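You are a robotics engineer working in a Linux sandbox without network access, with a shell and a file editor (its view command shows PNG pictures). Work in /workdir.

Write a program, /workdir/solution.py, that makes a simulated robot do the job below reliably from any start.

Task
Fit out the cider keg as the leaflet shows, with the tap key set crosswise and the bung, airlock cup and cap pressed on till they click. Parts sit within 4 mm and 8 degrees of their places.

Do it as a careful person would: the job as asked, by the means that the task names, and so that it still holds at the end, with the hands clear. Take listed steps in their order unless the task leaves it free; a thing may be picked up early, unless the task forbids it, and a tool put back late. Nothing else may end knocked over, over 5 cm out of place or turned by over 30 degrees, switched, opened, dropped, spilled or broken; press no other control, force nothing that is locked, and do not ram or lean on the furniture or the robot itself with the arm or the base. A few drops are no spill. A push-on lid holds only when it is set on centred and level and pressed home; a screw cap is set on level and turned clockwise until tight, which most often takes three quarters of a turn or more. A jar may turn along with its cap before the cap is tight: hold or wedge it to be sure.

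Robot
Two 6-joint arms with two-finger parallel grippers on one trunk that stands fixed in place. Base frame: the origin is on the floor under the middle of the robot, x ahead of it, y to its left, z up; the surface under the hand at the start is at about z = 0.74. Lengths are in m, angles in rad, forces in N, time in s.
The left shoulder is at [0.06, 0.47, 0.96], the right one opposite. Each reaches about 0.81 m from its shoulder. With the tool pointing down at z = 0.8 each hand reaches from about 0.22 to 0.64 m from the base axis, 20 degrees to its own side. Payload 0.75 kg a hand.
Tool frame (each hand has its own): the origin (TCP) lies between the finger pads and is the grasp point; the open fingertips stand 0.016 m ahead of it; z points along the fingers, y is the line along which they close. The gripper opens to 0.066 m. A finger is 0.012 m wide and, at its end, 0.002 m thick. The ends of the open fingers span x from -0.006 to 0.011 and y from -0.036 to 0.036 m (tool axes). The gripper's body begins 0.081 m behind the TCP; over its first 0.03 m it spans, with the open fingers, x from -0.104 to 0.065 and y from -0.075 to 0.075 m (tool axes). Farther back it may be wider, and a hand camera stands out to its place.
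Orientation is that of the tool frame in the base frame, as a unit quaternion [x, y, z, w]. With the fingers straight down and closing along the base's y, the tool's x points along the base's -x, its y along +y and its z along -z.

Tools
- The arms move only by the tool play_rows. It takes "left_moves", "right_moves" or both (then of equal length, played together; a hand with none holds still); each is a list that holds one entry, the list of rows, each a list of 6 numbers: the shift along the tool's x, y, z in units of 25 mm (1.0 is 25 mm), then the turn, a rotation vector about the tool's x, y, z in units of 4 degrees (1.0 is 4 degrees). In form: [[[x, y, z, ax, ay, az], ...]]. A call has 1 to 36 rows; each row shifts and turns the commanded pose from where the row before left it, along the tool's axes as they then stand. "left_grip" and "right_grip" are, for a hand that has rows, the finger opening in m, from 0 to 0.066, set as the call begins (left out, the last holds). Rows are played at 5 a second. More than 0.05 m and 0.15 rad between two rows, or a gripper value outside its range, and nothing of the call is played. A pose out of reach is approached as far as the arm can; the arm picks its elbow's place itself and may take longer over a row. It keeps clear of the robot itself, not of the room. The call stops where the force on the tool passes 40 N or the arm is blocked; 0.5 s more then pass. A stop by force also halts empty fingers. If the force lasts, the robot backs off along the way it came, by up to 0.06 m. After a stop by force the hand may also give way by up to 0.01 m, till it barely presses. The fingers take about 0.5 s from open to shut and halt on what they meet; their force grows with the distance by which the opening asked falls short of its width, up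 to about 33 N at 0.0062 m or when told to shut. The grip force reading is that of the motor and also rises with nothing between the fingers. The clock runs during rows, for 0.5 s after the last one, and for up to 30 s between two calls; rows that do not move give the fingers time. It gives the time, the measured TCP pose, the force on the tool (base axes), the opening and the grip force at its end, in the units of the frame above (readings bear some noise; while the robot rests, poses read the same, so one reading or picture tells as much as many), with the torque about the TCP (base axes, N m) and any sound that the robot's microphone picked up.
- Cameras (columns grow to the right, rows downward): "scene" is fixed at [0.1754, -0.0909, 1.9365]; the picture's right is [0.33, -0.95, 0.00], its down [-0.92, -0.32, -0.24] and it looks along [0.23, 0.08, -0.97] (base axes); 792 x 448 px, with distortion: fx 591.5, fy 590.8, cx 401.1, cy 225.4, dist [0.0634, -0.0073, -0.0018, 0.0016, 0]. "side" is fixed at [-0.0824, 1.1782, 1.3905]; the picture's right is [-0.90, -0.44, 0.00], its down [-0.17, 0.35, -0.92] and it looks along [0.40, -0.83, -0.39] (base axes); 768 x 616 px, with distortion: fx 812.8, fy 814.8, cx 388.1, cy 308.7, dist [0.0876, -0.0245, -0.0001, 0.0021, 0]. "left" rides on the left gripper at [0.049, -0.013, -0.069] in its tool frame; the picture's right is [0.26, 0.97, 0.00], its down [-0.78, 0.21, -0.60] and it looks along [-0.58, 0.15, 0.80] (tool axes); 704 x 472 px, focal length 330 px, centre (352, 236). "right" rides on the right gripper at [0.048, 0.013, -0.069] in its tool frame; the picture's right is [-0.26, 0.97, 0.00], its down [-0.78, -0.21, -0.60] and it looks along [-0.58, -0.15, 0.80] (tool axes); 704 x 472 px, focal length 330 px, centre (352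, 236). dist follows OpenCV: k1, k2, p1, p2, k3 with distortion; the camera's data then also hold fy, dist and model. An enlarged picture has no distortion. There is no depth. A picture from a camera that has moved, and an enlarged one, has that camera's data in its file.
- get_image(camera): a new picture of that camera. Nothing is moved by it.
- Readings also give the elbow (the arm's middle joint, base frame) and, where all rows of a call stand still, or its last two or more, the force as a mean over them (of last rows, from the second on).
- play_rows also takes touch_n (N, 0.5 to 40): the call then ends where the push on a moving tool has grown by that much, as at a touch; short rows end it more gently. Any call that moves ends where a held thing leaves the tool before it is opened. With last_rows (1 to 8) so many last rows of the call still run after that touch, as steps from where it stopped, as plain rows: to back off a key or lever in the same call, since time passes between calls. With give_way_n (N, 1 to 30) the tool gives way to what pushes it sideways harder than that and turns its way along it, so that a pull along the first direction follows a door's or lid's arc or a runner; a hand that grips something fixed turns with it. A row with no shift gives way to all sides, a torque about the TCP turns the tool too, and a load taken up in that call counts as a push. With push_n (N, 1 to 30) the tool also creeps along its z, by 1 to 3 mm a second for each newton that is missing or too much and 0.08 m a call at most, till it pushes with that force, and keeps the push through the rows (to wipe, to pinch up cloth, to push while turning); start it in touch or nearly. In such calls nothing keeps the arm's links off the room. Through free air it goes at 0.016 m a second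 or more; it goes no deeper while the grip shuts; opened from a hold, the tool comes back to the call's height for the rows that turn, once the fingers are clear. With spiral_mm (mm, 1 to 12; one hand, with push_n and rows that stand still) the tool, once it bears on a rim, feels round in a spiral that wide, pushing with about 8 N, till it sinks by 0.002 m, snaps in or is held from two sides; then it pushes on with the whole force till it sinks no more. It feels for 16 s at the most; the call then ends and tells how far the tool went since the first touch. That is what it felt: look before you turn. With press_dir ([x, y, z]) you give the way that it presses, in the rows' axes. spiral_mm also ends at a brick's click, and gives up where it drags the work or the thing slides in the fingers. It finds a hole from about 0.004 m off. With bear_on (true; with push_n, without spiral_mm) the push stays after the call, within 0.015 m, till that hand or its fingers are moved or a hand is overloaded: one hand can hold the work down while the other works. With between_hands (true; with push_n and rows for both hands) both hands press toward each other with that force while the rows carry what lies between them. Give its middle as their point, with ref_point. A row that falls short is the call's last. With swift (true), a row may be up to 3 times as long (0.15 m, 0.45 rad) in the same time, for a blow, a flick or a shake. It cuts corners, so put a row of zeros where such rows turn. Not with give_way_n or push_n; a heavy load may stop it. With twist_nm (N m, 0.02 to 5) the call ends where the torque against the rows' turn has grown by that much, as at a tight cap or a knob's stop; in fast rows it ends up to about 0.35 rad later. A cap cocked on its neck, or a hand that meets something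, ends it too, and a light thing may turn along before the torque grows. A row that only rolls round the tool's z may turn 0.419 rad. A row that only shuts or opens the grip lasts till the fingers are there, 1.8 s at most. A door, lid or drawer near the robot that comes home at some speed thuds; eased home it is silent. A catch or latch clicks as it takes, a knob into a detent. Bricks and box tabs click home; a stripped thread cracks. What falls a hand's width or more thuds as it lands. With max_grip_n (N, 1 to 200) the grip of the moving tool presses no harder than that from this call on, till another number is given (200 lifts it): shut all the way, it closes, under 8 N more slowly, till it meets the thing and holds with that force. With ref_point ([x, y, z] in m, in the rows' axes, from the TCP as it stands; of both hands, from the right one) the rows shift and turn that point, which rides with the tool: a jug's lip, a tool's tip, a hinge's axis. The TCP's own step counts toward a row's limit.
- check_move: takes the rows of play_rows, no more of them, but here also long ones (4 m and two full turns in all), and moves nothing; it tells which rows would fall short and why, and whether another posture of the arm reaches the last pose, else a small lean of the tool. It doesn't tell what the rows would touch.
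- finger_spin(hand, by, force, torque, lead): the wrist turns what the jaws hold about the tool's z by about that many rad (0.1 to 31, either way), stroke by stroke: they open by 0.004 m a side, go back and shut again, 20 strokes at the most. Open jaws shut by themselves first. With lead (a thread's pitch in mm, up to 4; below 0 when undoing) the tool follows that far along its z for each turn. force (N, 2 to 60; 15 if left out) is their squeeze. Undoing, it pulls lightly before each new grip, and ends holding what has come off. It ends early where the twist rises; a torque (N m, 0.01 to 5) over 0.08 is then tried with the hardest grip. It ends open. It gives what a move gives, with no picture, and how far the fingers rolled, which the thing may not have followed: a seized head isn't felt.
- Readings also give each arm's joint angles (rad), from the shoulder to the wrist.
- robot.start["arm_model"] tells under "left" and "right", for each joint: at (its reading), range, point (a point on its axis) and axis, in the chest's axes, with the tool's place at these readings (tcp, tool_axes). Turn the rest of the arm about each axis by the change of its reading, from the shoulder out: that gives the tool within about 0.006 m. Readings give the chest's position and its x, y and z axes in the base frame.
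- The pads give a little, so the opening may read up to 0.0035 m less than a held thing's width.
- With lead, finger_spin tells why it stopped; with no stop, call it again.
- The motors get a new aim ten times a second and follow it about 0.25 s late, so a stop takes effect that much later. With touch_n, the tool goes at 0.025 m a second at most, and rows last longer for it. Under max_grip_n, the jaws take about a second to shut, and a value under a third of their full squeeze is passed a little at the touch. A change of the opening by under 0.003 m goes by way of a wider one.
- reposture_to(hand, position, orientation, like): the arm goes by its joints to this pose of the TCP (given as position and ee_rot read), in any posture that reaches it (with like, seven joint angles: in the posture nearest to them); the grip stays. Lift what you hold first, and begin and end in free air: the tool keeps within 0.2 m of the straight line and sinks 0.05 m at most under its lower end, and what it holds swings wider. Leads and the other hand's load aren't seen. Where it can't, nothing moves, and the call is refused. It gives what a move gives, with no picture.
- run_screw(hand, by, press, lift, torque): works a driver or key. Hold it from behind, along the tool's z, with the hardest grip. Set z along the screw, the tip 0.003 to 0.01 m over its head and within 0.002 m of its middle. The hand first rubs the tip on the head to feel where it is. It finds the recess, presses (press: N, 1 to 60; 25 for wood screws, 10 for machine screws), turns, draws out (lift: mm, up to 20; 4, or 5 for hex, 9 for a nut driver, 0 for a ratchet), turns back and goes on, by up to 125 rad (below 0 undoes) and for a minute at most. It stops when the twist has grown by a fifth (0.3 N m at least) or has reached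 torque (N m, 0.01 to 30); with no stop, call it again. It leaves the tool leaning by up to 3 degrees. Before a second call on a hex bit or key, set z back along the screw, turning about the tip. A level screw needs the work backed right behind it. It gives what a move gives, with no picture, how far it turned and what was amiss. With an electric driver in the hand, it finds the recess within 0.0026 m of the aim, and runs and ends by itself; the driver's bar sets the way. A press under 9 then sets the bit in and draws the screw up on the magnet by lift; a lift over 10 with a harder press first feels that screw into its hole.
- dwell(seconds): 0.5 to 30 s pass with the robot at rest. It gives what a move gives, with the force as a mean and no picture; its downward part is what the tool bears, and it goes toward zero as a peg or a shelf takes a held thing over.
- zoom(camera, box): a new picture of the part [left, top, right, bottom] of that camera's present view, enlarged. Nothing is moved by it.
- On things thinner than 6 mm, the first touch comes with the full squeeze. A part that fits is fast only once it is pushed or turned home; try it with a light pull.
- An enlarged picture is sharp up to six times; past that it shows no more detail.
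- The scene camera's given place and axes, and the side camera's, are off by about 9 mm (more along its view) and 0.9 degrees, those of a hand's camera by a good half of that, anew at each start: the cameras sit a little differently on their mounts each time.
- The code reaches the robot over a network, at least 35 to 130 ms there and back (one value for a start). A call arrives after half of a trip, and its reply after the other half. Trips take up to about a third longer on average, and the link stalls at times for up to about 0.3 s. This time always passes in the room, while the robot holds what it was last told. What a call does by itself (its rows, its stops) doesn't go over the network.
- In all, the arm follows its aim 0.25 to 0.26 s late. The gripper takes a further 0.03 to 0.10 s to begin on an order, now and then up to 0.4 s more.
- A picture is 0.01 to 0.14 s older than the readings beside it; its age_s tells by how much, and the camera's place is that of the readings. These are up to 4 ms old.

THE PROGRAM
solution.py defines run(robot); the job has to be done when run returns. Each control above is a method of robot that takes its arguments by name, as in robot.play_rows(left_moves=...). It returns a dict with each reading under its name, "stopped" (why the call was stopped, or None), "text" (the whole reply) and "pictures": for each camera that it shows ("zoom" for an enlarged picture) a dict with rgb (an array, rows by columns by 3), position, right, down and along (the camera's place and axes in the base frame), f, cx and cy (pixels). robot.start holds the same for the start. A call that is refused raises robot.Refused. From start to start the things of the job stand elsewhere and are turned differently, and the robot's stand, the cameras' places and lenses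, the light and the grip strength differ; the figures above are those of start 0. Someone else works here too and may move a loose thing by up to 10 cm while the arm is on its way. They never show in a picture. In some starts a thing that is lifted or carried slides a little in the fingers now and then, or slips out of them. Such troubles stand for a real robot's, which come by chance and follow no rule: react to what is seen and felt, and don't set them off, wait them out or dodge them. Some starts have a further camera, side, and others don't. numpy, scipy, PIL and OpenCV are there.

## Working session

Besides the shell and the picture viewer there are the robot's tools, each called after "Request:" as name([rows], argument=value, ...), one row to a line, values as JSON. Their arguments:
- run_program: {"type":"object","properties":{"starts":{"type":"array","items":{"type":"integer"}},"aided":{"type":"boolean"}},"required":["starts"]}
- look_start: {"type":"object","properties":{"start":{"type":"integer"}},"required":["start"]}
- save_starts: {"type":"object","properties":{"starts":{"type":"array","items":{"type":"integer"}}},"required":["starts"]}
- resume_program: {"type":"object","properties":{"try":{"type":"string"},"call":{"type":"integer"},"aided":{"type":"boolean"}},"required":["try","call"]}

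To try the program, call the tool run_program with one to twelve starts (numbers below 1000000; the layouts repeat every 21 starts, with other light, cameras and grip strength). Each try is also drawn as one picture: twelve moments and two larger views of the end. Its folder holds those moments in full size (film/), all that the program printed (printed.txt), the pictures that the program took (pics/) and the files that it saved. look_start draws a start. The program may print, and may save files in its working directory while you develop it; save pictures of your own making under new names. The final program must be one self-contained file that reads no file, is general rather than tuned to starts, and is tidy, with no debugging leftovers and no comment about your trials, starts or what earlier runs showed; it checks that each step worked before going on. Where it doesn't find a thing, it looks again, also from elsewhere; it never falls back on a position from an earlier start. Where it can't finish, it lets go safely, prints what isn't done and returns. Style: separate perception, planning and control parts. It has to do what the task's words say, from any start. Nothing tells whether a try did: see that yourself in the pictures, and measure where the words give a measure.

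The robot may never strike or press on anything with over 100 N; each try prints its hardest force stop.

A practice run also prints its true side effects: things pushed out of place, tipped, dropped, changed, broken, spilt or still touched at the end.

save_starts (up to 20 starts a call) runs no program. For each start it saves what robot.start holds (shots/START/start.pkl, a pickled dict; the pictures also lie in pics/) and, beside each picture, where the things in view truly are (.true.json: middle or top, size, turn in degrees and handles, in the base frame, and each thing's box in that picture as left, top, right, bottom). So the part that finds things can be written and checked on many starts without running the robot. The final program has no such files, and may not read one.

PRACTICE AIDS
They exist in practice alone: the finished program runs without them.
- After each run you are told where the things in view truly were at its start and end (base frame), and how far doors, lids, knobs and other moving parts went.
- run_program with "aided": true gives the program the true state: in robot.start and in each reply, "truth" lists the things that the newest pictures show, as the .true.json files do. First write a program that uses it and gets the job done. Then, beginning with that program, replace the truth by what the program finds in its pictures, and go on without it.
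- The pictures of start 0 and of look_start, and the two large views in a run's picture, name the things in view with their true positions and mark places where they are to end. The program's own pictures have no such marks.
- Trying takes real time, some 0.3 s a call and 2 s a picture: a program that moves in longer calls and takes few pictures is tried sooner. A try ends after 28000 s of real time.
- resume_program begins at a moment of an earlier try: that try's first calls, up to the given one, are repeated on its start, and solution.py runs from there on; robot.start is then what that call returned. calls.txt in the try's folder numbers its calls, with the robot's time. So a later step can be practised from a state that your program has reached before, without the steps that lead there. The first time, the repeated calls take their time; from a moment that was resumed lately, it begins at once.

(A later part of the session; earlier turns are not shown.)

```bash
cd /workdir; cat src/g_control.py
```

```text
# ======================================================================================
# Control: moving soft arms that have friction in their joints
# ======================================================================================

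# Each joint's friction and the droop under the arm's weight (rad): a fixed part, and parts
# for each metre that the hand lies out from the shoulder and from the elbow.
SLACK = np.array([[2.7, 5, 5.2, 2.6, 3, 2.5], [0, 32, 0, 0, 0, 0], [0, 0, 6, 0, 0, 0]]) * 1e-3
DROOP = np.array([[0, -2.4, 1, 0, 0, 0], [0, 57, 0, 0, 0, 0], [0, 0, 14, 0, 0, 0]]) * 1e-3
STIFFNESS = np.array([75, 190, 400, 18, 65, 18])
FAST, SLOW, GENTLE = 32 * MM, 10 * MM, 4 * MM
MOST_ROWS, HARDEST_PUSH = 36, 33
SHOULDER = np.arange(6) == 1


class Setback(Exception):
    """A step did not work out."""


def rows_through(tools):
    """The rows that lead the tool through the poses; long steps are split."""
    rows = []
    for start, end in zip(tools, tools[1:]):
        step = step_between(np.eye(4), inverse(start) @ end)
        count = 1 + int(max(np.linalg.norm(step[:3]) / 0.048, np.linalg.norm(step[3:]) / 0.145))
        for done in range(count):
            shift = rot(-step[3:] * done / count) @ step[:3]
            rows.append((np.r_[shift / (25 * MM), step[3:] / (4 * DEG)] / count).tolist())
    return rows


def levers(arm, joints):
    elbow, wrist, tool, _ = arm.chain(joints)
    hand = wrist + 0.06 * tool[..., :3, 2]
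    lengths = [np.linalg.norm((hand - pivot)[..., :2], axis=-1) for pivot in (arm.shoulder, elbow)]
    return np.stack([np.ones_like(lengths[0]), *lengths], -1)


def paced(arm, path, pace):
    """Postures along a path, one for each row, that start and end softly."""
    tools = arm.tool(path)
    shifts = np.linalg.norm(np.diff(tools[:, :3, 3], axis=0), axis=1)
    turns = np.maximum(Rotation.from_matrix(inverse(tools[:-1])[:, :3, :3] @ tools[1:, :3, :3]).magnitude(),
                       np.abs(np.diff(path, axis=0)).max(1))
    gone = np.r_[0, np.cumsum(np.maximum(shifts, 0.27 * turns) + 1e-9)]
    count = int(gone[-1] / pace) + 3
    speeds = np.minimum(np.minimum(np.arange(1, count + 1) / 2, np.arange(count, 0, -1) / 3), 1)
    marks = np.cumsum(speeds) / speeds.sum() * gone[-1]
    return np.stack([np.interp(marks, gone, column) for column in path.T], -1)


class Control:
    """Drives the arms and keeps the belief's readings up to date.

    A joint moves only once its aim leads it by its SLACK. The robot doesn't tell its aim, so
    that is reckoned from the rows and corrected by where the joints come to rest.
    snaps, pops and thuds count the catches heard to take, those heard to come loose, and falls.
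    """

    def __init__(self, robot, belief):
        self.robot, self.belief = robot, belief
        self.snaps = self.pops = self.thuds = 0
        self.read(robot.start)
        self.aim = dict(belief.joints)

    def read(self, reply):
        self.reply = reply
        for side in SIDES:
            self.belief.joints[side] = np.array(reply[side + "_joint angles"])[MOVING_JOINTS]
            self.belief.opening[side] = reply[side + "_finger_gap"]
        heard = str(reply.get("heard"))
        self.snaps += heard.count("snap") + heard.count("click")
        self.pops += heard.count("pop")
        self.thuds += heard.count("thud")

    def play(self, side, aims, **options):
        """Leads the arm's aim through the joint angles."""
        arm, joints = self.belief.arms[side], np.vstack([self.aim[side], aims])
        rows = rows_through(arm.tool(joints - levers(arm, joints) @ DROOP))
        for first in range(0, len(rows), MOST_ROWS):
            self.read(self.robot.play_rows(**{side + "_moves": [rows[first:first + MOST_ROWS]]}, **options))
            if self.reply["stopped"]:
                self.aim[side] = self.belief.joints[side] + levers(arm, self.belief.joints[side]) @ DROOP
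                raise Setback(f"the {side} arm was stopped: {self.reply['stopped']}")
        self.aim[side] = aims[-1]

    def follow(self, side, path, pace, free=True):
        """Moves along a path of true joint angles; free is False where the hand may touch something."""
        arm = self.belief.arms[side]
        last = expected = self.belief.joints[side]
        lead, aims, postures = self.aim[side] - last, [], paced(arm, path, pace) - self.belief.value[side]
        for joints, slack in zip(postures, levers(arm, postures) @ SLACK):
            lead = np.clip(lead + 8 * (joints - last), -slack, slack)
            aims.append(joints + lead)
            last, expected = joints, np.clip(expected, aims[-1] - slack, aims[-1] + slack)
        self.play(side, aims)
        size, surprise = min(np.abs(path[-1] - path[0]).max(), 1), self.belief.joints[side] - expected
        if free:
            self.aim[side] = self.aim[side] + surprise - np.clip((0.55 - 0.4 * size) * surprise, -0.003, 0.003)
        self.belief.loosen(side, np.eye(6) * (0.0006 * size) ** 2)

    def line(self, side, goal, pace=SLOW, free=True):
        """Moves the tool straight to a pose. Returns the step by which it fell short."""
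        arm, start = self.belief.arms[side], self.belief[side]
        path = arm.joints(np.array([nudged(start, share * step_between(start, goal)) for share in np.linspace(0, 1, 13)]))
        if not arm.ease(path[1:]).min() > -0.05 or np.abs(np.diff(path, axis=0)).max() > 0.4:
            raise Setback(f"the {side} arm doesn't reach")
        self.follow(side, path, pace, free)
        return step_between(self.belief[side], goal)

    def settle(self, side, goal, within, pace=SLOW):
        """Moves the tool to a pose through free air, till it is there to within a distance."""
        for upright in (0.5, 0.33, 0.25, 0.2):
            short = self.line(side, goal, pace)
            if np.linalg.norm(short[:3] * [1, 1, upright]) < within and np.linalg.norm(short[3:]) < 12 * within:
                return
        if np.linalg.norm(short[:3]) > 2 * within + 3 * MM:
            raise Setback(f"the {side} hand is held up")

    def drag(self, side, goal):
        """Moves a heavy thing; the hand aims past the goal by as much as it lags."""
        lag = np.zeros(6)
        for _ in range(3):
            self.line(side, nudged(goal, lag), GENTLE, free=False)
            short = step_between(self.belief[side], goal)
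            if np.linalg.norm(short[:2]) < 6 * MM:
                break
            lag[:2] += 0.8 * short[:2]

    def yield_per_newton(self, side, point):
        """How far each joint's aim must lead for a point of the hand to bear down with one newton."""
        jacobian = self.belief.arms[side].jacobian(self.belief.joints[side] + self.belief.value[side])
        return jacobian.T @ np.r_[-UP, np.cross(point - self.belief[side][:3, 3], -UP)] / STIFFNESS

    def push(self, side, point, forces):
        """Bears down at a point with each force in turn till a catch takes, then eases off."""
        snaps = self.snaps
        for force in forces:
            joints, give = self.belief.joints[side], force * self.yield_per_newton(side, point)
            slack = levers(self.belief.arms[side], joints) @ SLACK
            goal = joints + give + np.clip(3 * give, -slack, slack)
            self.play(side, np.linspace(self.aim[side], goal, 4)[[1, 2, 3, 3]])
            if self.snaps > snaps or np.linalg.norm(self.reply[side + "_contact_force"]) > HARDEST_PUSH:
                break

    def tap(self, side, level, force):
        """Lowers the fingertips on to a level face, presses with one short stroke and lifts them.

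        Only the shoulder moves, so that they push straight down; the other joints are braced.
        The way down shows by how much its aim has to lead it.
        """
        arm, start = self.belief.arms[side], self.belief.joints[side]
        slack, tip = SHOULDER * (levers(arm, start) @ SLACK), apply(self.belief[side], FINGERTIP)
        sink = SHOULDER / np.linalg.norm((tip - arm.shoulder)[:2])
        self.play(side, start + slack + np.outer([0, 0.5, 1], sink * max(tip[2] - level - 2.5 * MM, 1 * MM)))
        tip = apply(self.belief[side], FINGERTIP)
        touch = np.where(SHOULDER, self.aim[side] + sink * (tip[2] - level), self.belief.joints[side])
        stroke = touch + np.outer([0, 0.5, 1, 1], force * self.yield_per_newton(side, tip))
        self.play(side, [*stroke, start - slack - sink * 10 * MM])

    def relax(self, side):
        self.play(side, np.linspace(self.aim[side], self.belief.joints[side], 3)[1:])

    def grip(self, side, opening):
        """Opens or shuts the fingers. Returns the gap that is left."""
        self.play(side, [self.aim[side]], **{side + "_grip": float(opening)})
        return self.belief.opening[side]
```

```bash
cd /workdir; sed -n 1,290p src/h_job.py
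```

```text
# ======================================================================================
# The job
# ======================================================================================

SURVEY = ["keg", "leaflet", "tall block", "low block", "key", "bung", "cap", "bell", "thermometer", "cup"]
ATTEMPTS, ENTRY = 8, 8 * MM
PRESSES, TAPS = (6, 10, 14, 18, 22, 26), (4, 8, 12, 16, 20)

# How far a thing may be from where it is believed: after the fingers shut on it, after it
# was carried or pressed, after it was let go in its seat, and after it stood unwatched.
GRASPED = spread((1.0 * MM, 0.3 * MM, 1.0 * MM), (1.5 * DEG, 2.5 * DEG, 1.5 * DEG))
CARRIED = spread((2.0 * MM, 0.2 * MM, 2.0 * MM), (0.7 * DEG, 3 * DEG, 0.7 * DEG))
SEATED = spread((0.4 * MM, 0.4 * MM, 3 * MM), (1 * DEG, 1 * DEG, 3 * DEG))
LATCHED = spread((0.3 * MM, 0.3 * MM, 0.7 * MM), (0.5 * DEG, 0.5 * DEG, 3 * DEG))
TURNED = spread((1 * MM, 1 * MM, 0), (0, 0, 4 * DEG))
UNWATCHED = spread((0.5 * MM, 0.5 * MM, 0), (0, 0, 0.1 * DEG))


class Job:
    def __init__(self, robot):
        self.belief = Belief({side: Kinematics(side, robot.start) for side in SIDES})
        self.control = Control(robot, self.belief)
        self.sight = Sight(robot, self.belief)
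        self.planner = Planner(self.belief)
        self.refusal = robot.Refused
        self.held, self.shoved, self.taken, self.clicked, self.doubted = None, np.eye(4), set(), set(), set()

    # ----- getting about -----

    def travel(self, side, goal, wanted=35 * MM):
        path = None if goal is None else self.planner.path(side, goal, self.belief.opening[side], wanted)
        if path is None:
            raise Setback(f"there is no free way for the {side} arm")
        self.control.follow(side, path, FAST)

    def park(self, side):
        tool = pose((0.25, 0.62 * SIDES[side], 1.08), leaning(0.6 * SIDES[side], 0))
        if np.linalg.norm(self.belief[side][:3, 3] - tool[:3, 3]) > 0.05:
            self.travel(side, self.belief.arms[side].joints(tool))

    def park_both(self):
        for side in SIDES:
            self.park(side)

    def set_fingers(self, side, opening):
        """Opens or shuts an empty hand, elsewhere if there is no room for that here."""
        if self.planner.elbow_room(side, opening) < 8 * MM:
            self.park(side)
        self.control.grip(side, opening)

    def approach(self, side, tool_at, look, last):
        """Brings the tool in along tool_at(distance), looking again at each stage."""
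        distances = np.array([15, 35, 55, 80, 110]) * MM
        self.travel(side, self.planner.farthest_clear(side, [tool_at(distance) for distance in distances]))
        for distance in (55 * MM, 20 * MM):
            if np.linalg.norm(self.belief[side][:3, 3] - tool_at(0)[:3, 3]) > distance + 10 * MM:
                look()
                self.control.line(side, tool_at(distance))
        look()
        self.control.settle(side, tool_at(last), 1.0 * MM)

    # ----- finding things -----

    def watch(self, side, name, later=()):
        """Brings an empty hand to where its camera sees a part well. False if there is no such place."""
        for posture in self.planner.watching(side, name, later):
            path = self.planner.path(side, posture, self.belief.opening[side], 50 * MM)
            if path is not None:
                self.control.follow(side, path, FAST)
                return True
        return False

    def inspect(self, name):
        """Looks for a part in its seat, with a hand's camera if one gets there. False if it isn't there."""
        seat = SEATS[name]
        if seat.base not in self.belief:
            return False
        self.belief.put(name, seat.frame, ASKEW, seat.base)
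        camera = next((side for side in SIDES if self.planner.load(side) is None and self.watch(side, name)), "scene")
        self.sight.measure(self.sight.view(camera), "keg")
        turns = KEY_TURNS if name == "key" else KEY_TURNS[:1]
        found = self.sight.search_on(camera, name, seat.base, seat.frame @ turns, ASKEW + TURNED)
        self.park_both()
        return found

    def search(self, view, name):
        """Looks for a thing in the block and on the table. False if it isn't there."""
        self.belief.drop(name)
        return (name == "key" and self.sight.search_on(view.camera, name, "tall block", KEY_HOLES, IN_HOLE)
                or self.sight.search(view, name))

    def find(self, view, name):
        """Looks for a thing anew; for a part that has been handled, also in its seat."""
        if self.on_seat(name):
            return self.inspect(name) or self.search(view, name)
        return self.search(view, name) or name in self.taken and self.inspect(name)

    def accounted_for(self, name):
        """Whether a thing is known to be in a hand, latched, or shut in under the cap."""
        return (name in self.clicked or name == "bell" and "cap" in self.clicked
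                or name in self.belief and self.belief.parent[name] in SIDES)

    def missing(self):
        return [name for name in SURVEY if name not in self.belief.value]

    def survey(self):
        """Parks the arms and makes sure of everything with the scene camera."""
        self.park_both()
        view = self.sight.view("scene")
        for name in SURVEY:
            if name in self.doubted or name in self.missing():
                self.find(view, name)
            elif name in self.belief and not self.accounted_for(name) and self.sight.check("scene", name) is False:
                self.find(view, name)
        self.doubted.clear()

    def search_by_hand(self):
        """Looks for what is missing with the hands' cameras, first where the scene camera can't see."""
        points = np.mgrid[0.22:0.84:0.03, -0.6:0.61:0.03, 0:1].reshape(3, -1).T + (TABLE_Z + 20 * MM) * UP
        doubts = np.where(self.sight.in_view("scene", points, self.belief), 1.0, 10.0)
        for side in 3 * [side for side in SIDES if self.planner.load(side) is None]:
            if not self.missing():
                return
            odds = doubts * (points[:, 1] * SIDES[side] > -0.15)
            targets = self.planner.random.choice(points, 8, p=odds / odds.sum())
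            postures = np.vstack([self.planner.viewpoints(side, point, (0.25, 0.4))[:60:10] for point in targets])
            if len(postures):
                seen = np.array([self.sight.in_view(side, points, self.belief.posed(side, joints)) for joints in postures])
                best = np.argmax(seen @ doubts)
                doubts[seen[best]] *= 0.1
                self.travel(side, postures[best], 50 * MM)
                view = self.sight.view(side)
                for name in self.missing():
                    self.search(view, name)
                self.park(side)

    def need(self, *names):
        for name in names:
            if name not in self.belief:
                raise Setback(f"the {name} is not to be seen")

    def lose(self, name, complaint="is not where it was"):
        if not self.accounted_for(name):
            self.doubted.add(name)
            self.sight.refuted[name].append(apply(self.belief[name], SHAPES[name].middle))
        raise Setback(f"the {name} {complaint}")

    def glance(self, side, name):
        if self.sight.check(side, name) is False:
            self.lose(name)

    def calibrate(self, side):
        """Learns the arm's errors from views of its own fingers and of the keg."""
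        self.need("keg")
        self.sight.measure_fingers(self.sight.view(side))
        postures = self.planner.viewpoints(side, apply(self.belief["keg"], (0, 0, 0.12)), (0.24, 0.4))
        if not len(postures):
            raise Setback(f"the {side} hand can't look at the keg")
        for count in range(5):
            self.travel(side, self.planner.least_known(side, postures, "keg") if count else postures[0], 50 * MM)
            if not self.sight.measure(self.sight.view(side), "keg"):
                raise Setback("the keg is not where it was")
        self.park(side)

    # ----- bringing things within reach -----

    def shove_keg(self, trouble):
        """Pushes the keg with the fingertips if that lessens trouble(planner, straying). False if it doesn't."""
        belief, home = self.belief, self.belief["keg"] @ inverse(self.shoved)
        choice = self.planner.shoving(lambda planner: trouble(planner, straying(inverse(home) @ planner.belief["keg"])))
        side = choice.side
        if side is None:
            return False
        self.park(other(side))
        self.set_fingers(side, 0)
        self.approach(side, lambda back: backed(belief["keg"] @ choice.frame, back), lambda: self.glance(side, "keg"), 0)
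        belief.value["keg"] = belief["keg"] @ choice.move
        self.shoved = self.shoved @ choice.move
        self.doubted.add("keg")
        self.control.drag(side, belief["keg"] @ choice.frame)
        self.control.relax(side)
        self.control.line(side, backed(belief[side], STAND_OFF))
        self.survey()
        self.need("keg")
        self.shoved = inverse(home) @ belief["keg"]
        return True

    def turn_key(self):
        """Turns the key in its block if it can then be taken with a better grip."""
        choice, belief = self.planner.key_turning(), self.belief
        side = choice.side
        if side is None:
            return
        self.park(other(side))
        self.close_on("key", choice, lambda: self.glance(side, "key"))
        held = inverse(belief["key"]) @ belief[side]
        belief.loosen("key", TURNED)
        self.control.line(side, belief["key"] @ choice.move @ held, GENTLE, free=False)
        self.control.relax(side)
        turn = heading_of(inverse(belief["key"]) @ belief[side] @ inverse(held))
        belief.value["key"] = belief.value["key"] @ pose(rotation=rot_about(2, turn))
        self.control.grip(side, choice.opening)
        self.control.line(side, backed(belief[side], STAND_OFF))
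        self.glance(side, "key")

    def bring_in_reach(self, name):
        for _ in range(3):
            self.need(name)
            if self.planner.in_reach(name):
                break
            if not self.shove_keg(lambda planner, stray: planner.picking(name).cost + stray + 5 * (stray > 1)):
                break
        self.need(name)
        if self.belief.parent[name] == "tall block":
            self.turn_key()

    def put_keg_back(self):
        for _ in range(3):
            if straying(self.shoved) <= 1 or not self.shove_keg(lambda planner, stray: 10 * stray):
                break

    # ----- taking a part -----

    def close_on(self, name, choice, look):
        side = choice.side
        self.set_fingers(side, choice.opening)
        self.approach(side, lambda back: backed(self.belief[name] @ choice.frame, back), look, 0)
        if abs(self.control.grip(side, 0) - choice.grip.width + 1.5 * MM) > 4.5 * MM:
            raise Setback(f"the fingers missed the {name}")

    def grasp(self, name, choice):
        side, belief = choice.side, self.belief
        self.close_on(name, choice, lambda: self.glance(side, name))
        held = inverse(belief[side]) @ belief[name]
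        belief.put(name, shifted(held, [0, -(held @ choice.frame)[1, 3], 0]), np.zeros((6, 6)), side)
        belief.loosen(name, GRASPED, PAD)
        self.held = choice
        self.taken.add(name)

    def pick(self, name):
        self.bring_in_reach(name)
        choice = self.planner.picking(name)
        if choice.grip is None:
            self.lose(name, "can't be taken")
        side = choice.side
        self.park(other(side))
        rise = LIFT + (SEATS[name].depth if self.belief.parent[name] else 0)
        self.grasp(name, choice)
        self.control.line(side, shifted(self.belief[side], rise * UP))
        self.sight.track(side, name)

    def pass_over(self, name):
        giver, width = self.held.side, self.held.grip.width
        offer, choice = self.planner.meeting(name, giver, width)
        if choice is None:
            raise Setback(f"the {name} can't be handed over")
        self.travel(giver, self.belief.arms[giver].joints(offer))
        self.control.relax(giver)
        self.belief.loosen(name, CARRIED, PAD)
        self.grasp(name, choice)
        self.control.grip(giver, min(width + 2 * ROOMS[1], WIDEST))
        self.control.line(giver, backed(self.belief[giver], STAND_OFF))
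        self.sight.track(choice.side, name)

    def set_down(self):
        """Puts the part in the hand on a free spot of the table."""
        side, name = self.held.side, self.planner.load(self.held.side)
        choice = self.planner.setting_down(side, name, self.held.grip.width)
        if choice.side is None:
            raise Setback(f"there is no room to put the {name} down")
        self.park(other(side))
        self.approach(side, lambda above: shifted(choice.frame, above * UP), lambda: self.sight.track(side, name), 0)
        self.held = None
        self.belief.put(name, self.belief[name], ASKEW)
        self.doubted.add(name)
        self.control.grip(side, choice.opening)
        self.control.line(side, backed(self.belief[side], STAND_OFF))
        self.survey()

    # ----- fitting a part -----

    def look(self, side, name):
        """Measures the keg, the part's seat and the part."""
        if self.planner.load(side) == name:
            self.belief.loosen(name, CARRIED, PAD)
        unseen = self.sight.confirm(side, list(dict.fromkeys(("keg", SEATS[name].base, name))))
        if "keg" in unseen:
            self.lose("keg")
```

```bash
cd /workdir; sed -n 291,530p src/h_job.py
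```

```text
        if name in unseen and name not in self.clicked and not self.sight.track(side, name):
            self.lose(name)

    def offset(self, name):
        """A part's pose in the frame of its seat."""
        return inverse(self.belief[SEATS[name].base] @ SEATS[name].frame) @ self.belief[name]

    def on_seat(self, name):
        return name in SEATS and name in self.belief and self.belief.parent[name] == SEATS[name].base

    def seated(self, name):
        """Whether a part is in its seat, with at most the pressing left to do."""
        if not self.on_seat(name):
            return False
        offset = self.offset(name)
        highest = SEATS[name].depth + 2 * MM if SEATS[name].clicks else 3 * MM
        turned = name == "key" and abs(np.sin(heading_of(offset))) > np.sin(5.5 * DEG)
        return (np.hypot(*offset[:2, 3]) < 3 * MM and offset[2, 3] < highest and not turned
                and angle_between(offset[:3, 2], UP) < 6 * DEG)

    def done(self, name):
        return name in self.clicked if SEATS[name].clicks else self.seated(name)

    def line_up(self, side, name, tool_at):
        """Brings a part just over its seat, with the other hand's camera watching."""
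        last = tool_at(SEATS[name].fall - SEATS[name].depth)
        self.park(other(side))
        self.belief.loosen("keg", UNWATCHED)
        self.approach(side, tool_at, lambda: self.look(side, name), 15 * MM)
        for again in (False, True):
            if not again or self.sight.unsure(name, "keg"):
                if self.watch(other(side), name, (last, backed(last, STAND_OFF))):
                    self.look(side, name)

    def sunk(self, side, name, depth):
        """Whether the part in a hand is seen to be so far into its seat."""
        self.look(side, name)
        return self.offset(name)[2, 3] < SEATS[name].depth - depth

    def enter(self, side, name, tool_at):
        """Lowers a part's end into the mouth of its seat, and tries again if it stops on the rim."""
        way = SEATS[name].depth - SEATS[name].fall
        for _ in range(3):
            self.control.settle(side, tool_at(4 * MM), 1 * MM)
            self.control.line(side, tool_at(-min(ENTRY, way)), GENTLE, free=False)
            if way < ENTRY or self.sunk(side, name, 2 * MM):
                return
            self.control.line(side, tool_at(14 * MM), free=False)
            self.look(side, name)
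        raise Setback(f"the {name} doesn't go in")

    def insert(self, name, choice):
        side, seat, belief, control = choice.side, SEATS[name], self.belief, self.control
        spin, way = choice.frame @ belief.value[name], seat.depth - seat.fall

        def tool_at(above):
            return shifted(belief[seat.base] @ seat.frame @ spin @ inverse(belief.value[name]),
                           (seat.depth + above) * UP)

        self.line_up(side, name, tool_at)
        snaps, thuds = control.snaps, control.thuds
        self.enter(side, name, tool_at)
        with contextlib.suppress(Setback):
            if way > ENTRY and control.snaps == snaps:
                control.line(side, tool_at(-way), GENTLE, free=False)
            if not seat.fall and control.snaps == snaps:
                control.push(side, belief[name][:3, 3], PRESSES if seat.clicks else PRESSES[:1])
        if not seat.fall:
            control.relax(side)
        if way > ENTRY and control.snaps == snaps and not self.sunk(side, name, 0.3 * seat.depth):
            raise Setback(f"the {name} is stuck")
        self.held, opening = None, self.planner.parting(side, name, self.held.grip)
        self.take_as_seated(name, SEATED)
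        self.let_go(side, name, opening, snaps)
        if control.thuds > thuds:
            belief.drop(name)
            raise Setback(f"the {name} has fallen")
        self.look(side, name)

    def let_go(self, side, name, opening, snaps):
        self.control.grip(side, opening)
        self.note_click(name, snaps)
        self.control.line(side, backed(self.belief[side], STAND_OFF))

    def take_as_seated(self, name, doubt):
        turn = pose(rotation=rot_about(2, heading_of(self.offset(name))))
        self.belief.put(name, SEATS[name].frame @ turn, doubt, SEATS[name].base)

    def note_click(self, name, snaps):
        """Credits the part with a catch that was heard since the count of snaps stood so."""
        heard = self.control.snaps > snaps or self.control.snaps - self.control.pops > len(self.clicked)
        if heard and SEATS[name].clicks and name not in self.clicked:
            self.clicked.add(name)
            self.take_as_seated(name, LATCHED)

    def tap(self, name):
        """Presses a part home with the fingertips."""
        choice, belief = self.planner.tapping(name), self.belief
        side, snaps = choice.side, self.control.snaps
        if side is None:
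            raise Setback(f"no hand can press the {name}")
        self.park(other(side))
        self.set_fingers(side, 0)
        self.approach(side, lambda above: shifted(belief[name] @ choice.frame, above * UP),
                      lambda: self.look(side, name), 0)
        for force in TAPS:
            if self.control.snaps == snaps:
                self.control.settle(side, belief[name] @ choice.frame, 2 * MM)
                self.control.tap(side, belief[name][2, 3] + SHAPES[name].high[2] + 0.8 * MM, force)
        self.note_click(name, snaps)
        self.control.line(side, shifted(belief[side], 25 * MM * UP))

    def press(self, name):
        """Grips a part that is in its seat and presses it home."""
        choice = self.planner.holding(name)
        side, snaps = choice.side, self.control.snaps
        if side is None:
            raise Setback(f"no hand can press the {name}")
        self.park(other(side))
        self.close_on(name, choice, lambda: self.look(side, name))
        with contextlib.suppress(Setback):
            if self.control.snaps == snaps:
                self.control.push(side, self.belief[name][:3, 3], PRESSES[:3] if name in self.clicked else PRESSES)
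        self.control.relax(side)
        self.let_go(side, name, choice.opening, snaps)

    def any_loose(self):
        return self.control.snaps - self.control.pops < len(self.clicked)

    def secure(self):
        """Presses home again what was heard to come loose; it is most often the lowest catch."""
        for name in ("bung", "cup", "bung", "cap", "bung"):
            if name in self.clicked and self.any_loose():
                (self.press if SEATS[name].hold else self.tap)(name)
        if self.any_loose():
            raise Setback("a part has come loose")

    def fit(self, name):
        seat = SEATS[name]
        if self.held and self.planner.load(self.held.side) != name:
            self.set_down()
        self.need("keg", seat.base)
        if not self.seated(name):
            if self.held is None:
                self.secure()
                self.pick(name)
            self.insert(name, self.ready_grip(name))
            if not self.seated(name):
                raise Setback(f"the {name} doesn't sit right")
        if not self.done(name):
            self.secure()
            (self.tap if seat.fall else self.press)(name)
            if not self.done(name):
                self.lose(name, "doesn't click")

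    def ready_grip(self, name):
        """Passes the part between the hands till one of them can fit it."""
        for _ in range(4):
            side, grip = self.held.side, self.held.grip
            choice = self.planner.fitting(side, name, inverse(self.belief.value[name]), grip.width)
            if grip.fits and np.isfinite(choice.cost):
                return choice
            self.pass_over(name)
        raise Setback(f"no hand can fit the {name}")

    # ----- the whole job -----

    def fit_all(self, names):
        """Fits those of the parts that aren't in place, and makes sure that all of them then are."""
        for name in names:
            if not self.done(name):
                self.fit(name)
        self.need("keg")
        self.put_keg_back()
        self.secure()
        self.survey()
        if self.any_loose() or not all(map(self.done, names)):
            raise Setback("a part is no longer in its place")

    def get_clear(self):
        """Draws both hands back from whatever they touch."""
        belief, control = self.belief, self.control
        if self.held and belief.opening[self.held.side] < self.held.grip.width - 4.5 * MM:
            belief.drop(self.planner.load(self.held.side))
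            self.held = None
        for side in sorted(SIDES, key=lambda side: self.planner.load(side) is not None):
            if self.planner.load(side) is None:
                control.grip(side, min(belief.opening[side] + 2 * ROOMS[1], WIDEST))
            for _ in range(3):
                if self.planner.elbow_room(side, belief.opening[side]) < 25 * MM:
                    with contextlib.suppress(Setback):
                        control.line(side, shifted(belief[side], 30 * MM * UP) if self.planner.load(side)
                                     else backed(belief[side], 30 * MM), free=False)

    def attempt(self, step, *arguments):
        """Does a step. After a setback it looks afresh; after every third, it also takes the part anew."""
        for setbacks in range(ATTEMPTS):
            try:
                if setbacks:
                    self.get_clear()
                    self.survey()
                    if self.held and setbacks % 3 == 0:
                        self.set_down()
                    self.search_by_hand()
                return step(*arguments)
            except (Setback, self.refusal) as setback:
                print("Setback:", setback)
        raise Setback("too many setbacks")

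    def work(self):
        self.attempt(self.survey)
        for side in SIDES:
            self.attempt(self.calibrate, side)
        self.attempt(self.search_by_hand)
        for count in range(1, len(PARTS) + 1):
            self.attempt(self.fit_all, PARTS[:count])

    def give_up(self, reason):
        """Sets down what is held, gets the hands clear and tells what isn't done."""
        for _ in range(3):
            with contextlib.suppress(Setback, self.refusal):
                self.get_clear()
                if self.held:
                    self.set_down()
                self.park_both()
                break
        undone = [f"the {name} is not fitted" for name in PARTS if not self.done(name)]
        print(f"Not finished ({reason}):", "; ".join(undone + ["a catch is loose"] * self.any_loose()))


def run(robot):
    job = Job(robot)
    try:
        job.work()
    except Exception as reason:
        job.give_up(reason)
```

```bash
cd /workdir; cat src/f_plan.py
```

```text
# ======================================================================================
# Planning: grips, hand-overs, viewpoints and paths
# ======================================================================================

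class Seat:
    """Where a part belongs: on which thing, at which pose, and how far it slides in.

    fall: how far above its place it is let go. A part that clicks and falls is then pressed
    with the fingertips, because a hand that grips it would pry the parts below it loose.
    hold: the height at which it can be gripped in its seat, under the parts on top of it.
    """

    def __init__(self, base, position, depth, turn=0, clicks=False, fall=0, hold=None):
        self.base, self.depth, self.clicks, self.fall, self.hold = base, depth * MM, clicks, fall * MM, hold
        self.frame = pose(np.array(position) * MM, rot_about(2, turn * DEG))


SEATS = {"key": Seat("keg", (141.7, 0, 52), 24, turn=90),
         "thermometer": Seat("keg", (-51.8, 0, 123), 60),
         "bung": Seat("keg", (0, 0, 162.9), 17, clicks=True, hold=28),
         "cup": Seat("bung", (0, 0, 8.3), 22, clicks=True, fall=8, hold=38),
         "bell": Seat("cup", (0, 0, 39), 40, fall=6),
         "cap": Seat("cup", (0, 0, 64), 8, clicks=True, fall=6)}


class Grip:
    """A way to hold a part: the tool's pose in the part's frame, and the width it closes on.

    pitch is the angle from the part's downward axis to the fingers; above zero the hand's
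    camera faces the part's lower end.
    """

    def __init__(self, point, width, pitch, turn=0, cost=0.0, fits=True):
        axes = leaning(turn * DEG, pitch * DEG)
        self.frame, self.width = pose(np.array(point) * MM - axes @ PAD, axes), width * MM
        self.fits = fits and 0 <= pitch <= 90
        self.cost = cost + (0.5 * ((pitch - 30) / 30) ** 2 if self.fits else 1.0)

    def opening(self, room):
        return min(self.width + 2 * room, WIDEST)


def grips_at(point, width, pitches, **more):
    return [Grip(point, width, pitch, **more) for pitch in pitches]


FROM_ABOVE = [0, 15, 30, 40, 45, 50, 55, 60, 70, 80, 90, -20, -45, -70]
FROM_BELOW = [90, 115, 135, 145, 155, 180, -155, -145, -135, -115, -90]
GRIPS = {"key": [*grips_at((0, 0, 40), 12, FROM_ABOVE), *grips_at((0, 0, 40), 44, FROM_ABOVE, turn=90, cost=0.4),
                 *grips_at((-15, 0, 40), 12, FROM_ABOVE[1:11], cost=0.8),
                 *grips_at((15, 0, 40), 12, [-30, -50, -70, -90], cost=0.8),
                 *grips_at((0, 0, 11), 14, FROM_BELOW, fits=False),
                 *grips_at((0, 0, 11), 14, FROM_BELOW, turn=90, fits=False)],
         "thermometer": [*grips_at((0, 0, 70), 40, FROM_ABOVE), *grips_at((0, 0, 25), 6, FROM_BELOW, fits=False),
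                         *grips_at((0, 0, 11), 6, FROM_BELOW, cost=0.6, fits=False),
                         *grips_at((0, 0, 48), 6, [90, -90, 115, -115], fits=False)],
         "bung": [*grips_at((0, 0, 29.5), 36, FROM_ABOVE), *grips_at((0, 0, 8), 26, FROM_BELOW, fits=False)],
         "cup": [*grips_at((0, 0, 58), 36, FROM_ABOVE), *grips_at((0, 0, 34), 36, FROM_BELOW, fits=False)],
         "bell": [*grips_at((0, 0, 41), 22, FROM_ABOVE), *grips_at((0, 0, 10), 22, FROM_BELOW, fits=False)],
         "cap": [*grips_at((0, 0, 17), 42, FROM_ABOVE), *grips_at((0, 0, 8), 42, FROM_BELOW, fits=False)]}

# The table, its far corner with the bottle and the glasses, and the robot's own stand.
FIXTURES = Shape(box((-300, 1000), (-700, 700), (640, 740)), box((735, 1000), (465, 750), (740, 1060)), *STAND.solids)
STEADY_TILTS = {"key": [80], "thermometer": [180, 74], "bung": [0, 180], "cup": [180, 90], "bell": [0, 180], "cap": [0, 180]}
ROOMS = (11 * MM, 4.5 * MM)
STAND_OFF, LIFT, HOVER = 55 * MM, 45 * MM, 5 * MM
LEAST_CLEARANCE, EASY_CLEARANCE = 1.0 * MM, 14 * MM
HAND_OVER_COST = 6.0
KEG_GYRATION = 100 * MM


def spins(name, step=10):
    """The turns about its axis that leave a part looking the same."""
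    return pose(rotation=rot_about(2, np.arange(0, 360, 180 if name == "key" else step) * DEG))


def backed(tool, by):
    return shifted(tool, -by * tool[..., :3, 2])


@functools.lru_cache(None)
def outline(name):
    """A part as small balls in its own frame."""
    points = np.vstack([SHAPES[name].edges(np.array(eye), 7 * MM)[0] for eye in ((1.0, 0, 0), (0, 1.0, 0))])
    return np.c_[np.unique(points.round(4), axis=0), np.full(len(np.unique(points.round(4), axis=0)), 0.5 * MM)]


def gap(centres, radii, obstacles):
    """For each set of balls, the least distance to the obstacles (shape, pose), up to 60 mm."""
    least = np.full(centres.shape[:-2], 60 * MM)
    for shape, frame in obstacles:
        near = np.linalg.norm(centres - apply(frame, shape.middle), axis=-1) < shape.radius + radii + least[..., None]
        distance = np.full(near.shape, np.inf)
        distance[near] = shape.distance(apply(inverse(frame), centres[near]), 0.11)
        least = np.minimum(least, (distance - radii).min(-1))
    return least


def padded(balls):
    """The radii of balls on the hand, grown with their distance from the fingertips."""
    return balls[:, 3] + 0.035 * np.maximum(np.linalg.norm(balls[:, :3], axis=1) - 25 * MM, 0)


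def tightness(clearance):
    return np.where(clearance > LEAST_CLEARANCE, 1.5 * np.maximum(1 - clearance / EASY_CLEARANCE, 0) ** 2, np.inf)


def hands_apart(taker, taken_opening, giver, held_opening):
    """The cost of the taker's tool coming to its poses beside the giver's, and of the giver leaving."""
    balls, costs = hand_balls(round(taken_opening / MM)), []
    relative = inverse(giver) @ taker
    for opening, frames in ((held_opening, (relative, backed(relative, 25 * MM))),
                            (held_opening + 2 * ROOMS[1], (relative, shifted(relative, 20 * MM * UP)))):
        centres = apply(np.stack(frames), balls[:, :3])
        costs.append(gap(centres, padded(balls), [(hand_shape(round(opening / MM)), np.eye(4))]).min(0))
    return 2 * tightness(np.minimum(*costs) - 1.5 * MM)


@functools.lru_cache(None)
def hand_over_costs(name):
    """What it costs to pass a part from each grip (rows) to each grip (columns)."""
    grips, turns = GRIPS[name], spins(name, 45)
    return np.array([[hands_apart(turns @ taker.frame, taker.opening(ROOMS[0]), giver.frame, giver.width).min()
                      for taker in grips] for giver in grips]) + HAND_OVER_COST


def keg_pushes():
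    """Pushes on the keg's side: tool poses to start from, and the keg's step for each metre pushed."""
    for x, end in itertools.product((-84, -60, 0, 60, 84), (1, -1)):
        point = np.array([x, end * (np.sqrt(barrel_radius(x) ** 2 - 20 ** 2) + HOVER / MM), 116]) * MM
        turns = leaning((np.arange(-60, 61, 20)[:, None] - 90 * end) * DEG, np.arange(20, 81, 10) * DEG).reshape(-1, 3, 3)
        spin = -end * point[0] / KEG_GYRATION ** 2
        yield pose(point - turns @ FINGERTIP, turns), np.array([0, -end, 0, 0, 0, spin]) / (1 + (spin * KEG_GYRATION) ** 2)


def straying(move):
    """How far a move takes the keg out of place, as a share of what may be left at the end."""
    points = np.array([np.zeros(3), SHAPES["keg"].middle])
    shift = np.linalg.norm(apply(move, points) - points, axis=1).max()
    return max(shift / (45 * MM), abs(heading_of(move)) / (27 * DEG))


class Choice:
    """One way of doing a thing with one hand. The tool's frame and the move are in the thing's frame."""

    def __init__(self, cost, side=None, grip=None, frame=None, opening=None, move=None):
        self.cost, self.side, self.grip, self.frame, self.opening, self.move = cost, side, grip, frame, opening, move

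    def total(self):
        return self.cost + self.grip.cost


class Planner:
    """Chooses poses and paths from the belief. All joint angles here are the true ones."""

    def __init__(self, belief):
        self.belief, self.arms = belief, belief.arms
        self.random = np.random.default_rng(0)

    def posture(self, side):
        return self.belief.joints[side] + self.belief.value[side]

    def load(self, side):
        return next((name for name in PARTS if name in self.belief and self.belief.parent[name] == side), None)

    def obstacles(self, *but):
        return [(FIXTURES, np.eye(4)), *self.belief.things(*but)]

    def clearance(self, side, joints, opening, obstacles, load=None):
        """How far the arm, with a load (name, pose in the hand), stays from the obstacles."""
        balls = hand_balls(round(opening / MM))
        if load is not None:
            points = outline(load[0])
            balls = np.vstack([balls, np.c_[apply(load[1], points[:, :3]), points[:, 3]]])
        elbow, wrist, tool, _ = self.arms[side].chain(joints)
        forearm = wrist[..., None, :] + np.linspace(0.15, 1, 6)[:, None] * (elbow - wrist)[..., None, :]
        return gap(np.concatenate([apply(tool, balls[:, :3]), forearm], -2), np.r_[padded(balls), [42 * MM] * 6],
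                   obstacles)

    def strain(self, side, tools):
        """The joints for sequences of poses (steps, ..., 4, 4) and how awkward each sequence is."""
        arm = self.arms[side]
        joints = arm.joints(tools)
        ease = arm.ease(joints).min(0)
        smooth = np.nan_to_num(np.abs(np.diff(joints, axis=0)).max((0, -1), initial=0), nan=9) < 1.0
        twist = np.nan_to_num(0.1 * joints[0, ..., 3] ** 2 + 0.03 * joints[0, ..., 5] ** 2)
        cramp = 2 * np.maximum(1 - ease / 0.5, 0) ** 2 + 60 * np.maximum(0.1 - ease, 0)
        return joints, np.where((ease > 0.025) & smooth, twist + cramp, np.inf)

    def rate(self, side, tools, width, obstacles, lifted=None, load=None):
        """The cost and the finger opening for reaching each tool pose along its z.

        lifted: where the tool goes with the load; only the shut hand has to fit there.
        """
        steps = [tools, backed(tools, 0.35 * STAND_OFF), backed(tools, STAND_OFF)]
        joints, cost = self.strain(side, np.stack(steps[::-1] + [tools] + (lifted or [])))
        some, opening = np.isfinite(cost), np.zeros(len(tools))
        if not some.any():
            return cost, opening
        options = [min(width + 2 * room, WIDEST) for room in ROOMS]
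        tight = np.array([tightness(self.clearance(side, joints[:3, some], option, obstacles).min(0)) + 0.5 * rank
                          for rank, option in enumerate(options)])
        cost[some] += tight.min(0)
        opening[some] = np.array(options)[tight.argmin(0)]
        some = np.isfinite(cost)
        if lifted and some.any():
            others = [thing for thing in obstacles if thing[0] is not SHAPES[load]]
            cost[some] += 0.5 * tightness(self.clearance(side, joints[4:, some], width, others).min(0))
        return cost, opening

    def best_spin(self, side, name, part, goal, frame, width, obstacles, grip=None):
        """The best turn of a grip (the tool's pose in the part's frame) for moving a part to a goal."""
        frames = spins(name) @ frame
        lifted = [nudged(part, share * step_between(part, goal)) @ frames for share in (0.4, 1)]
        cost, opening = self.rate(side, part @ frames, width, [*obstacles, (SHAPES[name], part)], lifted, name)
        best = cost.argmin()
        return Choice(cost[best], side, grip, frames[best], opening[best])

    def fitting(self, side, name, frame, width):
        """How a hand that holds the part by this grip best sets it into its seat."""
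        seat = SEATS[name]
        part = shifted(self.belief[seat.base] @ seat.frame, seat.fall * UP)
        over = shifted(part, (seat.depth + 15 * MM) * UP)
        return self.best_spin(side, name, part, over, frame, width, self.obstacles(name))

    def nearest(self, name, frames, width):
        """The easiest of some tool poses, given in the frame of a part that stays where it is."""
        frames, best = (spins(name)[:, None] @ np.array(frames)).reshape(-1, 4, 4), Choice(np.inf)
        tools = self.belief[name] @ frames
        for side in SIDES:
            cost, openings = self.rate(side, tools, width, self.obstacles())
            cost += 4 * (1 + tools[:, 2, 2]) + 3 * np.linalg.norm(tools[:, :3, 3] - self.belief[side][:3, 3], axis=1)
            i = cost.argmin()
            best = min(best, Choice(cost[i], side, None, frames[i], openings[i]), key=lambda option: option.cost)
        return best

    def tapping(self, name):
        """The hand and pose that put the shut fingertips just over the top of a part."""
        top = (SHAPES[name].high[2] + HOVER) * UP
        turns = leaning(0, np.arange(10, 75, 10) * DEG)
        return self.nearest(name, pose(top - turns @ FINGERTIP, turns), 0)

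    def holding(self, name):
        """The hand and pose that grip a part in its seat."""
        grips = grips_at((0, 0, SEATS[name].hold), 36, range(30, 85, 10))
        choice = self.nearest(name, [grip.frame for grip in grips], grips[0].width)
        choice.grip = grips[0]
        return choice

    def setting_down(self, side, name, width):
        """A free spot on the table for the part in a hand. The choice's frame is the tool's pose in the room."""
        held, obstacles, best = inverse(self.belief.value[name]), self.obstacles(name), Choice(np.inf)
        for _ in range(80):
            turn = rot_about(2, self.random.uniform(0, 2 * np.pi)) @ rot_about(0, self.random.choice(STEADY_TILTS[name]) * DEG)
            part = shifted(resting(name, turn, self.random.uniform((0.28, -0.42), (0.55, 0.42))), HOVER * UP)
            if gap(apply(part, outline(name)[:, :3])[None], 0, self.belief.things(name))[0] > 50 * MM:
                choice = self.best_spin(side, name, part, shifted(part, LIFT * UP), held, width, obstacles)
                choice.frame = part @ choice.frame
                best = min(best, choice, key=lambda option: option.cost)
        return best

    def parting(self, side, name, grip):
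        """The finger opening for letting a part go and drawing back."""
        tool = self.belief[side]
        return self.rate(side, tool[None], grip.width, self.obstacles(name))[1][0] or grip.opening(ROOMS[1])

    def prospects(self, name, hand_overs):
        """For each hand and grip, the cost of fitting the part with at most so many hand-overs."""
        own = np.array([grip.cost for grip in GRIPS[name]])
        costs = {side: own + [self.fitting(side, name, grip.frame, grip.width).cost if grip.fits else np.inf
                              for grip in GRIPS[name]] for side in SIDES}
        for _ in range(hand_overs):
            costs = {side: np.minimum(costs[side], own + (hand_over_costs(name) + costs[other(side)]).min(1))
                     for side in SIDES}
        return costs

    def picking(self, name):
        """The hand and grip to take a part with, so that it can be fitted afterwards."""
        part, obstacles, best = self.belief[name], self.obstacles(name), Choice(np.inf)
        over = shifted(part, (LIFT + (SEATS[name].depth if self.belief.parent[name] else 0)) * UP)
        for hand_overs in (0, 3):
            for side, costs in self.prospects(name, hand_overs).items():
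                for grip, cost in sorted(zip(GRIPS[name], costs), key=lambda pair: pair[1]):
                    if cost < best.cost:
                        choice = self.best_spin(side, name, part, over, grip.frame, grip.width, obstacles, grip)
                        choice.cost += cost
                        best = min(best, choice, key=lambda option: option.cost)
            if best.cost < HAND_OVER_COST + 2:
                break
        return best

    def supposing(self, name, frame):
        """A planner for the room as it would be with a thing at another pose."""
        belief = copy.copy(self.belief)
        belief.value = {**belief.value, name: inverse(belief[belief.parent[name]]) @ frame}
        return Planner(belief)

    def in_reach(self, name):
        return min(map(min, self.prospects(name, 0).values())) < HAND_OVER_COST

    def key_turning(self):
        """The turn of the key in its block that spares the most trouble later, if any does."""
        key, obstacles, best = self.belief["key"], self.obstacles("key"), Choice(self.picking("key").cost - 1)
        for turn in (-25, 25, -45, 45, -70, 70) if best.cost > HAND_OVER_COST - 1 else ():
            move = pose(rotation=rot_about(2, turn * DEG))
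            choice = min((self.best_spin(side, "key", key, key @ move, grip.frame, grip.width, obstacles, grip)
                          for side in SIDES for grip in GRIPS["key"] if grip.fits), key=Choice.total)
            choice.move, choice.cost = move, 0.5 * choice.total()
            if choice.cost < best.cost:
                choice.cost += self.supposing("key", key @ move).picking("key").cost
                best = min(best, choice, key=lambda option: option.cost)
        return best

    def shoving(self, trouble):
        """The push on the keg's side that lessens trouble(planner) the most, if any does."""
        keg, obstacles, best = self.belief["keg"], self.obstacles(), Choice(trouble(self) - 1)
        others = np.vstack([apply(self.belief[name], outline(name)[:, :3]) for name in SHAPES
                            if name in self.belief and not self.belief.rides_on(name, "keg")])
        for frames, twist in keg_pushes():
            for length in np.array([30, 45, 60, 75]) * MM:
                goal, move = keg @ nudged(np.eye(4), twist * length), nudged(np.eye(4), twist * (length + 1.5 * HOVER))
                gaps = SHAPES["keg"].distance(apply(inverse(np.array([keg, goal])), others), 0.05)
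                if (gaps[1] < np.minimum(gaps[0], 15 * MM)).any():
                    break
                costs = {side: 0.5 * self.rate(side, keg @ frames, 0, obstacles, [goal @ frames], "keg")[0] for side in SIDES}
                side = min(SIDES, key=lambda side: costs[side].min())
                if costs[side].min() < best.cost:
                    cost = costs[side].min() + trouble(self.supposing("keg", goal))
                    if cost < best.cost:
                        best = Choice(cost, side, frame=frames[costs[side].argmin()], move=move)
        return best

    def meeting(self, name, giver, width):
        """Where the giver holds a part out, and how the other hand takes it: (tool pose, choice)."""
        taker, held = other(giver), self.belief.value[name]
        options = []
        for grip, cost in zip(GRIPS[name], self.prospects(name, 2)[taker]):
            if np.isfinite(cost):
                frames = spins(name, 15) @ grip.frame
                costs = cost + hands_apart(frames, grip.opening(ROOMS[0]), inverse(held), width)
                options += [Choice(c, taker, grip, f, grip.opening(ROOMS[0])) for c, f in zip(costs, frames) if c < np.inf]
        options = sorted(options, key=lambda option: option.cost)[:40]
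        if not options:
            return None, None
        count, draw = 6000, self.random.uniform
        drawn = self.random.integers(len(options), size=count)
        axes = leaning(draw(-1.2, 1.2, count) - SIDES[giver] * 1.3, draw(0, 1.9, count))
        offers = pose(draw((0.26, -0.14, 1.0), (0.46, 0.14, 1.2), (count, 3)), axes @ rot_about(2, draw(-3, 3, count)))
        takes = offers @ held @ np.array([option.frame for option in options])[drawn]
        give_joints, give_cost = self.strain(giver, np.stack([offers, backed(offers, STAND_OFF)]))
        take_joints, take_cost = self.strain(taker, np.stack([takes, backed(takes, 1.5 * STAND_OFF)]))
        skyward = (takes @ self.belief.value[taker + " camera"])[:, 2, 2]
        costs = give_cost + take_cost + np.array([option.cost for option in options])[drawn] + np.maximum(skyward + 0.6, 0)
        obstacles = self.obstacles(name)
        for i in np.argsort(costs)[:60]:
            choice, links = options[drawn[i]], self.arms[giver].body(give_joints[0, i], width)[1:]
            if np.isfinite(costs[i]) and min(
                    self.clearance(giver, give_joints[:, i], WIDEST, obstacles, (name, held)).min(),
                    self.clearance(taker, take_joints[:, i], WIDEST, obstacles + links).min()) > 25 * MM:
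                return offers[i], choice
        return None, None

    def viewpoints(self, side, point, distances):
        """Free postures from which a hand's camera sees the point past its fingers, the easiest first."""
        tries, draw = 3000, self.random.uniform
        toward = point - self.arms[side].shoulder
        axes = leaning(np.arctan2(toward[1], toward[0]) + draw(-1.4, 1.4, tries), draw(-0.4, 1.1, tries))
        axes = axes @ rot_about(2, draw(-1.2, 1.2, tries))
        ahead = self.belief.value[side + " camera"][:3, 3] + np.outer(
            draw(*distances, tries), unit(np.array([-0.3, 0.12 * SIDES[side], 0.95])))
        joints, cost = self.strain(side, pose(point - (axes @ ahead[..., None])[..., 0], axes)[None])
        joints = joints[0][np.argsort(cost)[:min(400, np.sum(cost < 1.2))]]
        return joints[self.clearance(side, joints, WIDEST, self.surroundings(side)) > 50 * MM] if len(joints) else joints

    def watching(self, side, name, later):
        """The postures from which a hand's camera tells the most about a part's place on the keg.

        later: the poses that the other hand has yet to take.
        """
        belief, arm = self.belief, self.arms[other(side)]
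        points = apply(belief[name], outline(name)[:, :3])
        target = 0.65 * points.mean(0) + 0.35 * apply(belief["keg"], SHAPES["keg"].middle)
        links = [link for tool in later for link in arm.body(arm.joints(tool), WIDEST)]
        covers = [(*thing, 3 * MM) for thing in belief.things(name) + belief.body(other(side))]
        covers.append((SHAPES[name], belief[name], -0.5 * MM))
        doubt, gains = belief.doubt(name, "keg")[:3, :3] * np.outer([1, 1, 0.6], [1, 1, 0.6]), []
        for joints in self.viewpoints(side, target, (0.26, 0.52))[::4]:
            posed = belief.posed(side, joints)
            eye = posed[side + " camera"][:3, 3]
            share = np.mean(~hidden(points, eye, [*covers, (*posed.body(side)[0], 3 * MM)]))
            if share > 0.15 and self.clearance(side, joints[None], WIDEST, links)[0] > 40 * MM:
                way = unit(points.mean(0) - eye)
                gains.append((share * (np.trace(doubt) - way @ doubt @ way) / (0.4 + np.linalg.norm(target - eye)), joints))
        return [joints for _, joints in sorted(gains, key=lambda pair: -pair[0])[:4]]

    def least_known(self, side, postures, name):
        """The posture in which it is least sure where the hand's camera would see a thing."""
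        doubts = [np.diag(self.belief.posed(side, joints).doubt(name, side + " camera")) for joints in postures]
        return postures[np.argmax(doubts @ np.repeat([1, 0.02], 3))]

    def farthest_clear(self, side, tools):
        """The joints for the last of a row of poses up to which the way is free, or None."""
        joints, load = self.arms[side].joints(np.array(tools)), self.load(side)
        good = np.logical_and.accumulate(self.arms[side].ease(joints) > [0] + [0.1] * (len(tools) - 1))
        if not good[0]:
            return None
        clearance = self.clearance(side, joints[good], self.belief.opening[side], self.surroundings(side),
                                   load and (load, self.belief.value[load]))
        return joints[np.sum(np.logical_and.accumulate(clearance[1:] > min(clearance[0], 15 * MM) - 2 * MM))]

    def elbow_room(self, side, opening):
        """How far the arm and its load now are from everything else, with the fingers so far open."""
        load = self.load(side)
        return self.clearance(side, self.posture(side)[None], opening, self.surroundings(side),
                              load and (load, self.belief.value[load]))[0]

    def surroundings(self, side):
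        return self.obstacles(self.load(side)) + self.belief.body(other(side))

    def path(self, side, goal, opening, wanted):
        """Joint waypoints to the goal that keep about the wanted clearance, or None."""
        start, obstacles, load = self.posture(side), self.surroundings(side), self.load(side)
        load = load and (load, self.belief.value[load])
        arm = self.arms[side]
        ends = self.clearance(side, np.array([start, goal]), opening, obstacles, load)
        low, high = arm.limits[:, 0] + 0.1, arm.limits[:, 1] - 0.1

        def raised(joints, by):
            return np.clip(joints + by * np.array([0, -1, 0.25, 0, 0, 0]), low, high) if by else joints

        lifts = sorted(itertools.product((0, 0.15, 0.35, 0.7), repeat=2), key=sum)
        routes = [[start, raised(start, a), raised(goal, b), goal] for a, b in lifts]
        for _ in range(60):
            vias = [raised(q + self.random.normal(0, 0.25, 6), self.random.uniform(0.1, 0.9)) for q in (start, goal)]
            routes.append([start, *np.where(np.arange(6) == 4, np.maximum(vias, 0.3), vias), goal])
        for share in (1, 0.4):
            for route in routes:
                joints = np.vstack([np.linspace(a, b, 2 + int(np.abs(b - a).max() / 0.03)) for a, b in zip(route, route[1:])])
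                steps = np.linalg.norm(np.diff(arm.tool(joints)[:, :3, 3], axis=0), axis=1)
                gone = np.r_[0, np.cumsum(steps)]
                need = np.minimum(np.minimum(ends[0] - 2 * MM + 0.15 * share * gone,
                                             ends[1] - 2 * MM + 0.15 * share * (gone[-1] - gone)), share * wanted)
                if all((self.clearance(side, joints[part], opening, obstacles, load) >= need[part]).all()
                       for part in (slice(None, None, 5), slice(None))):
                    return joints
        return None
```

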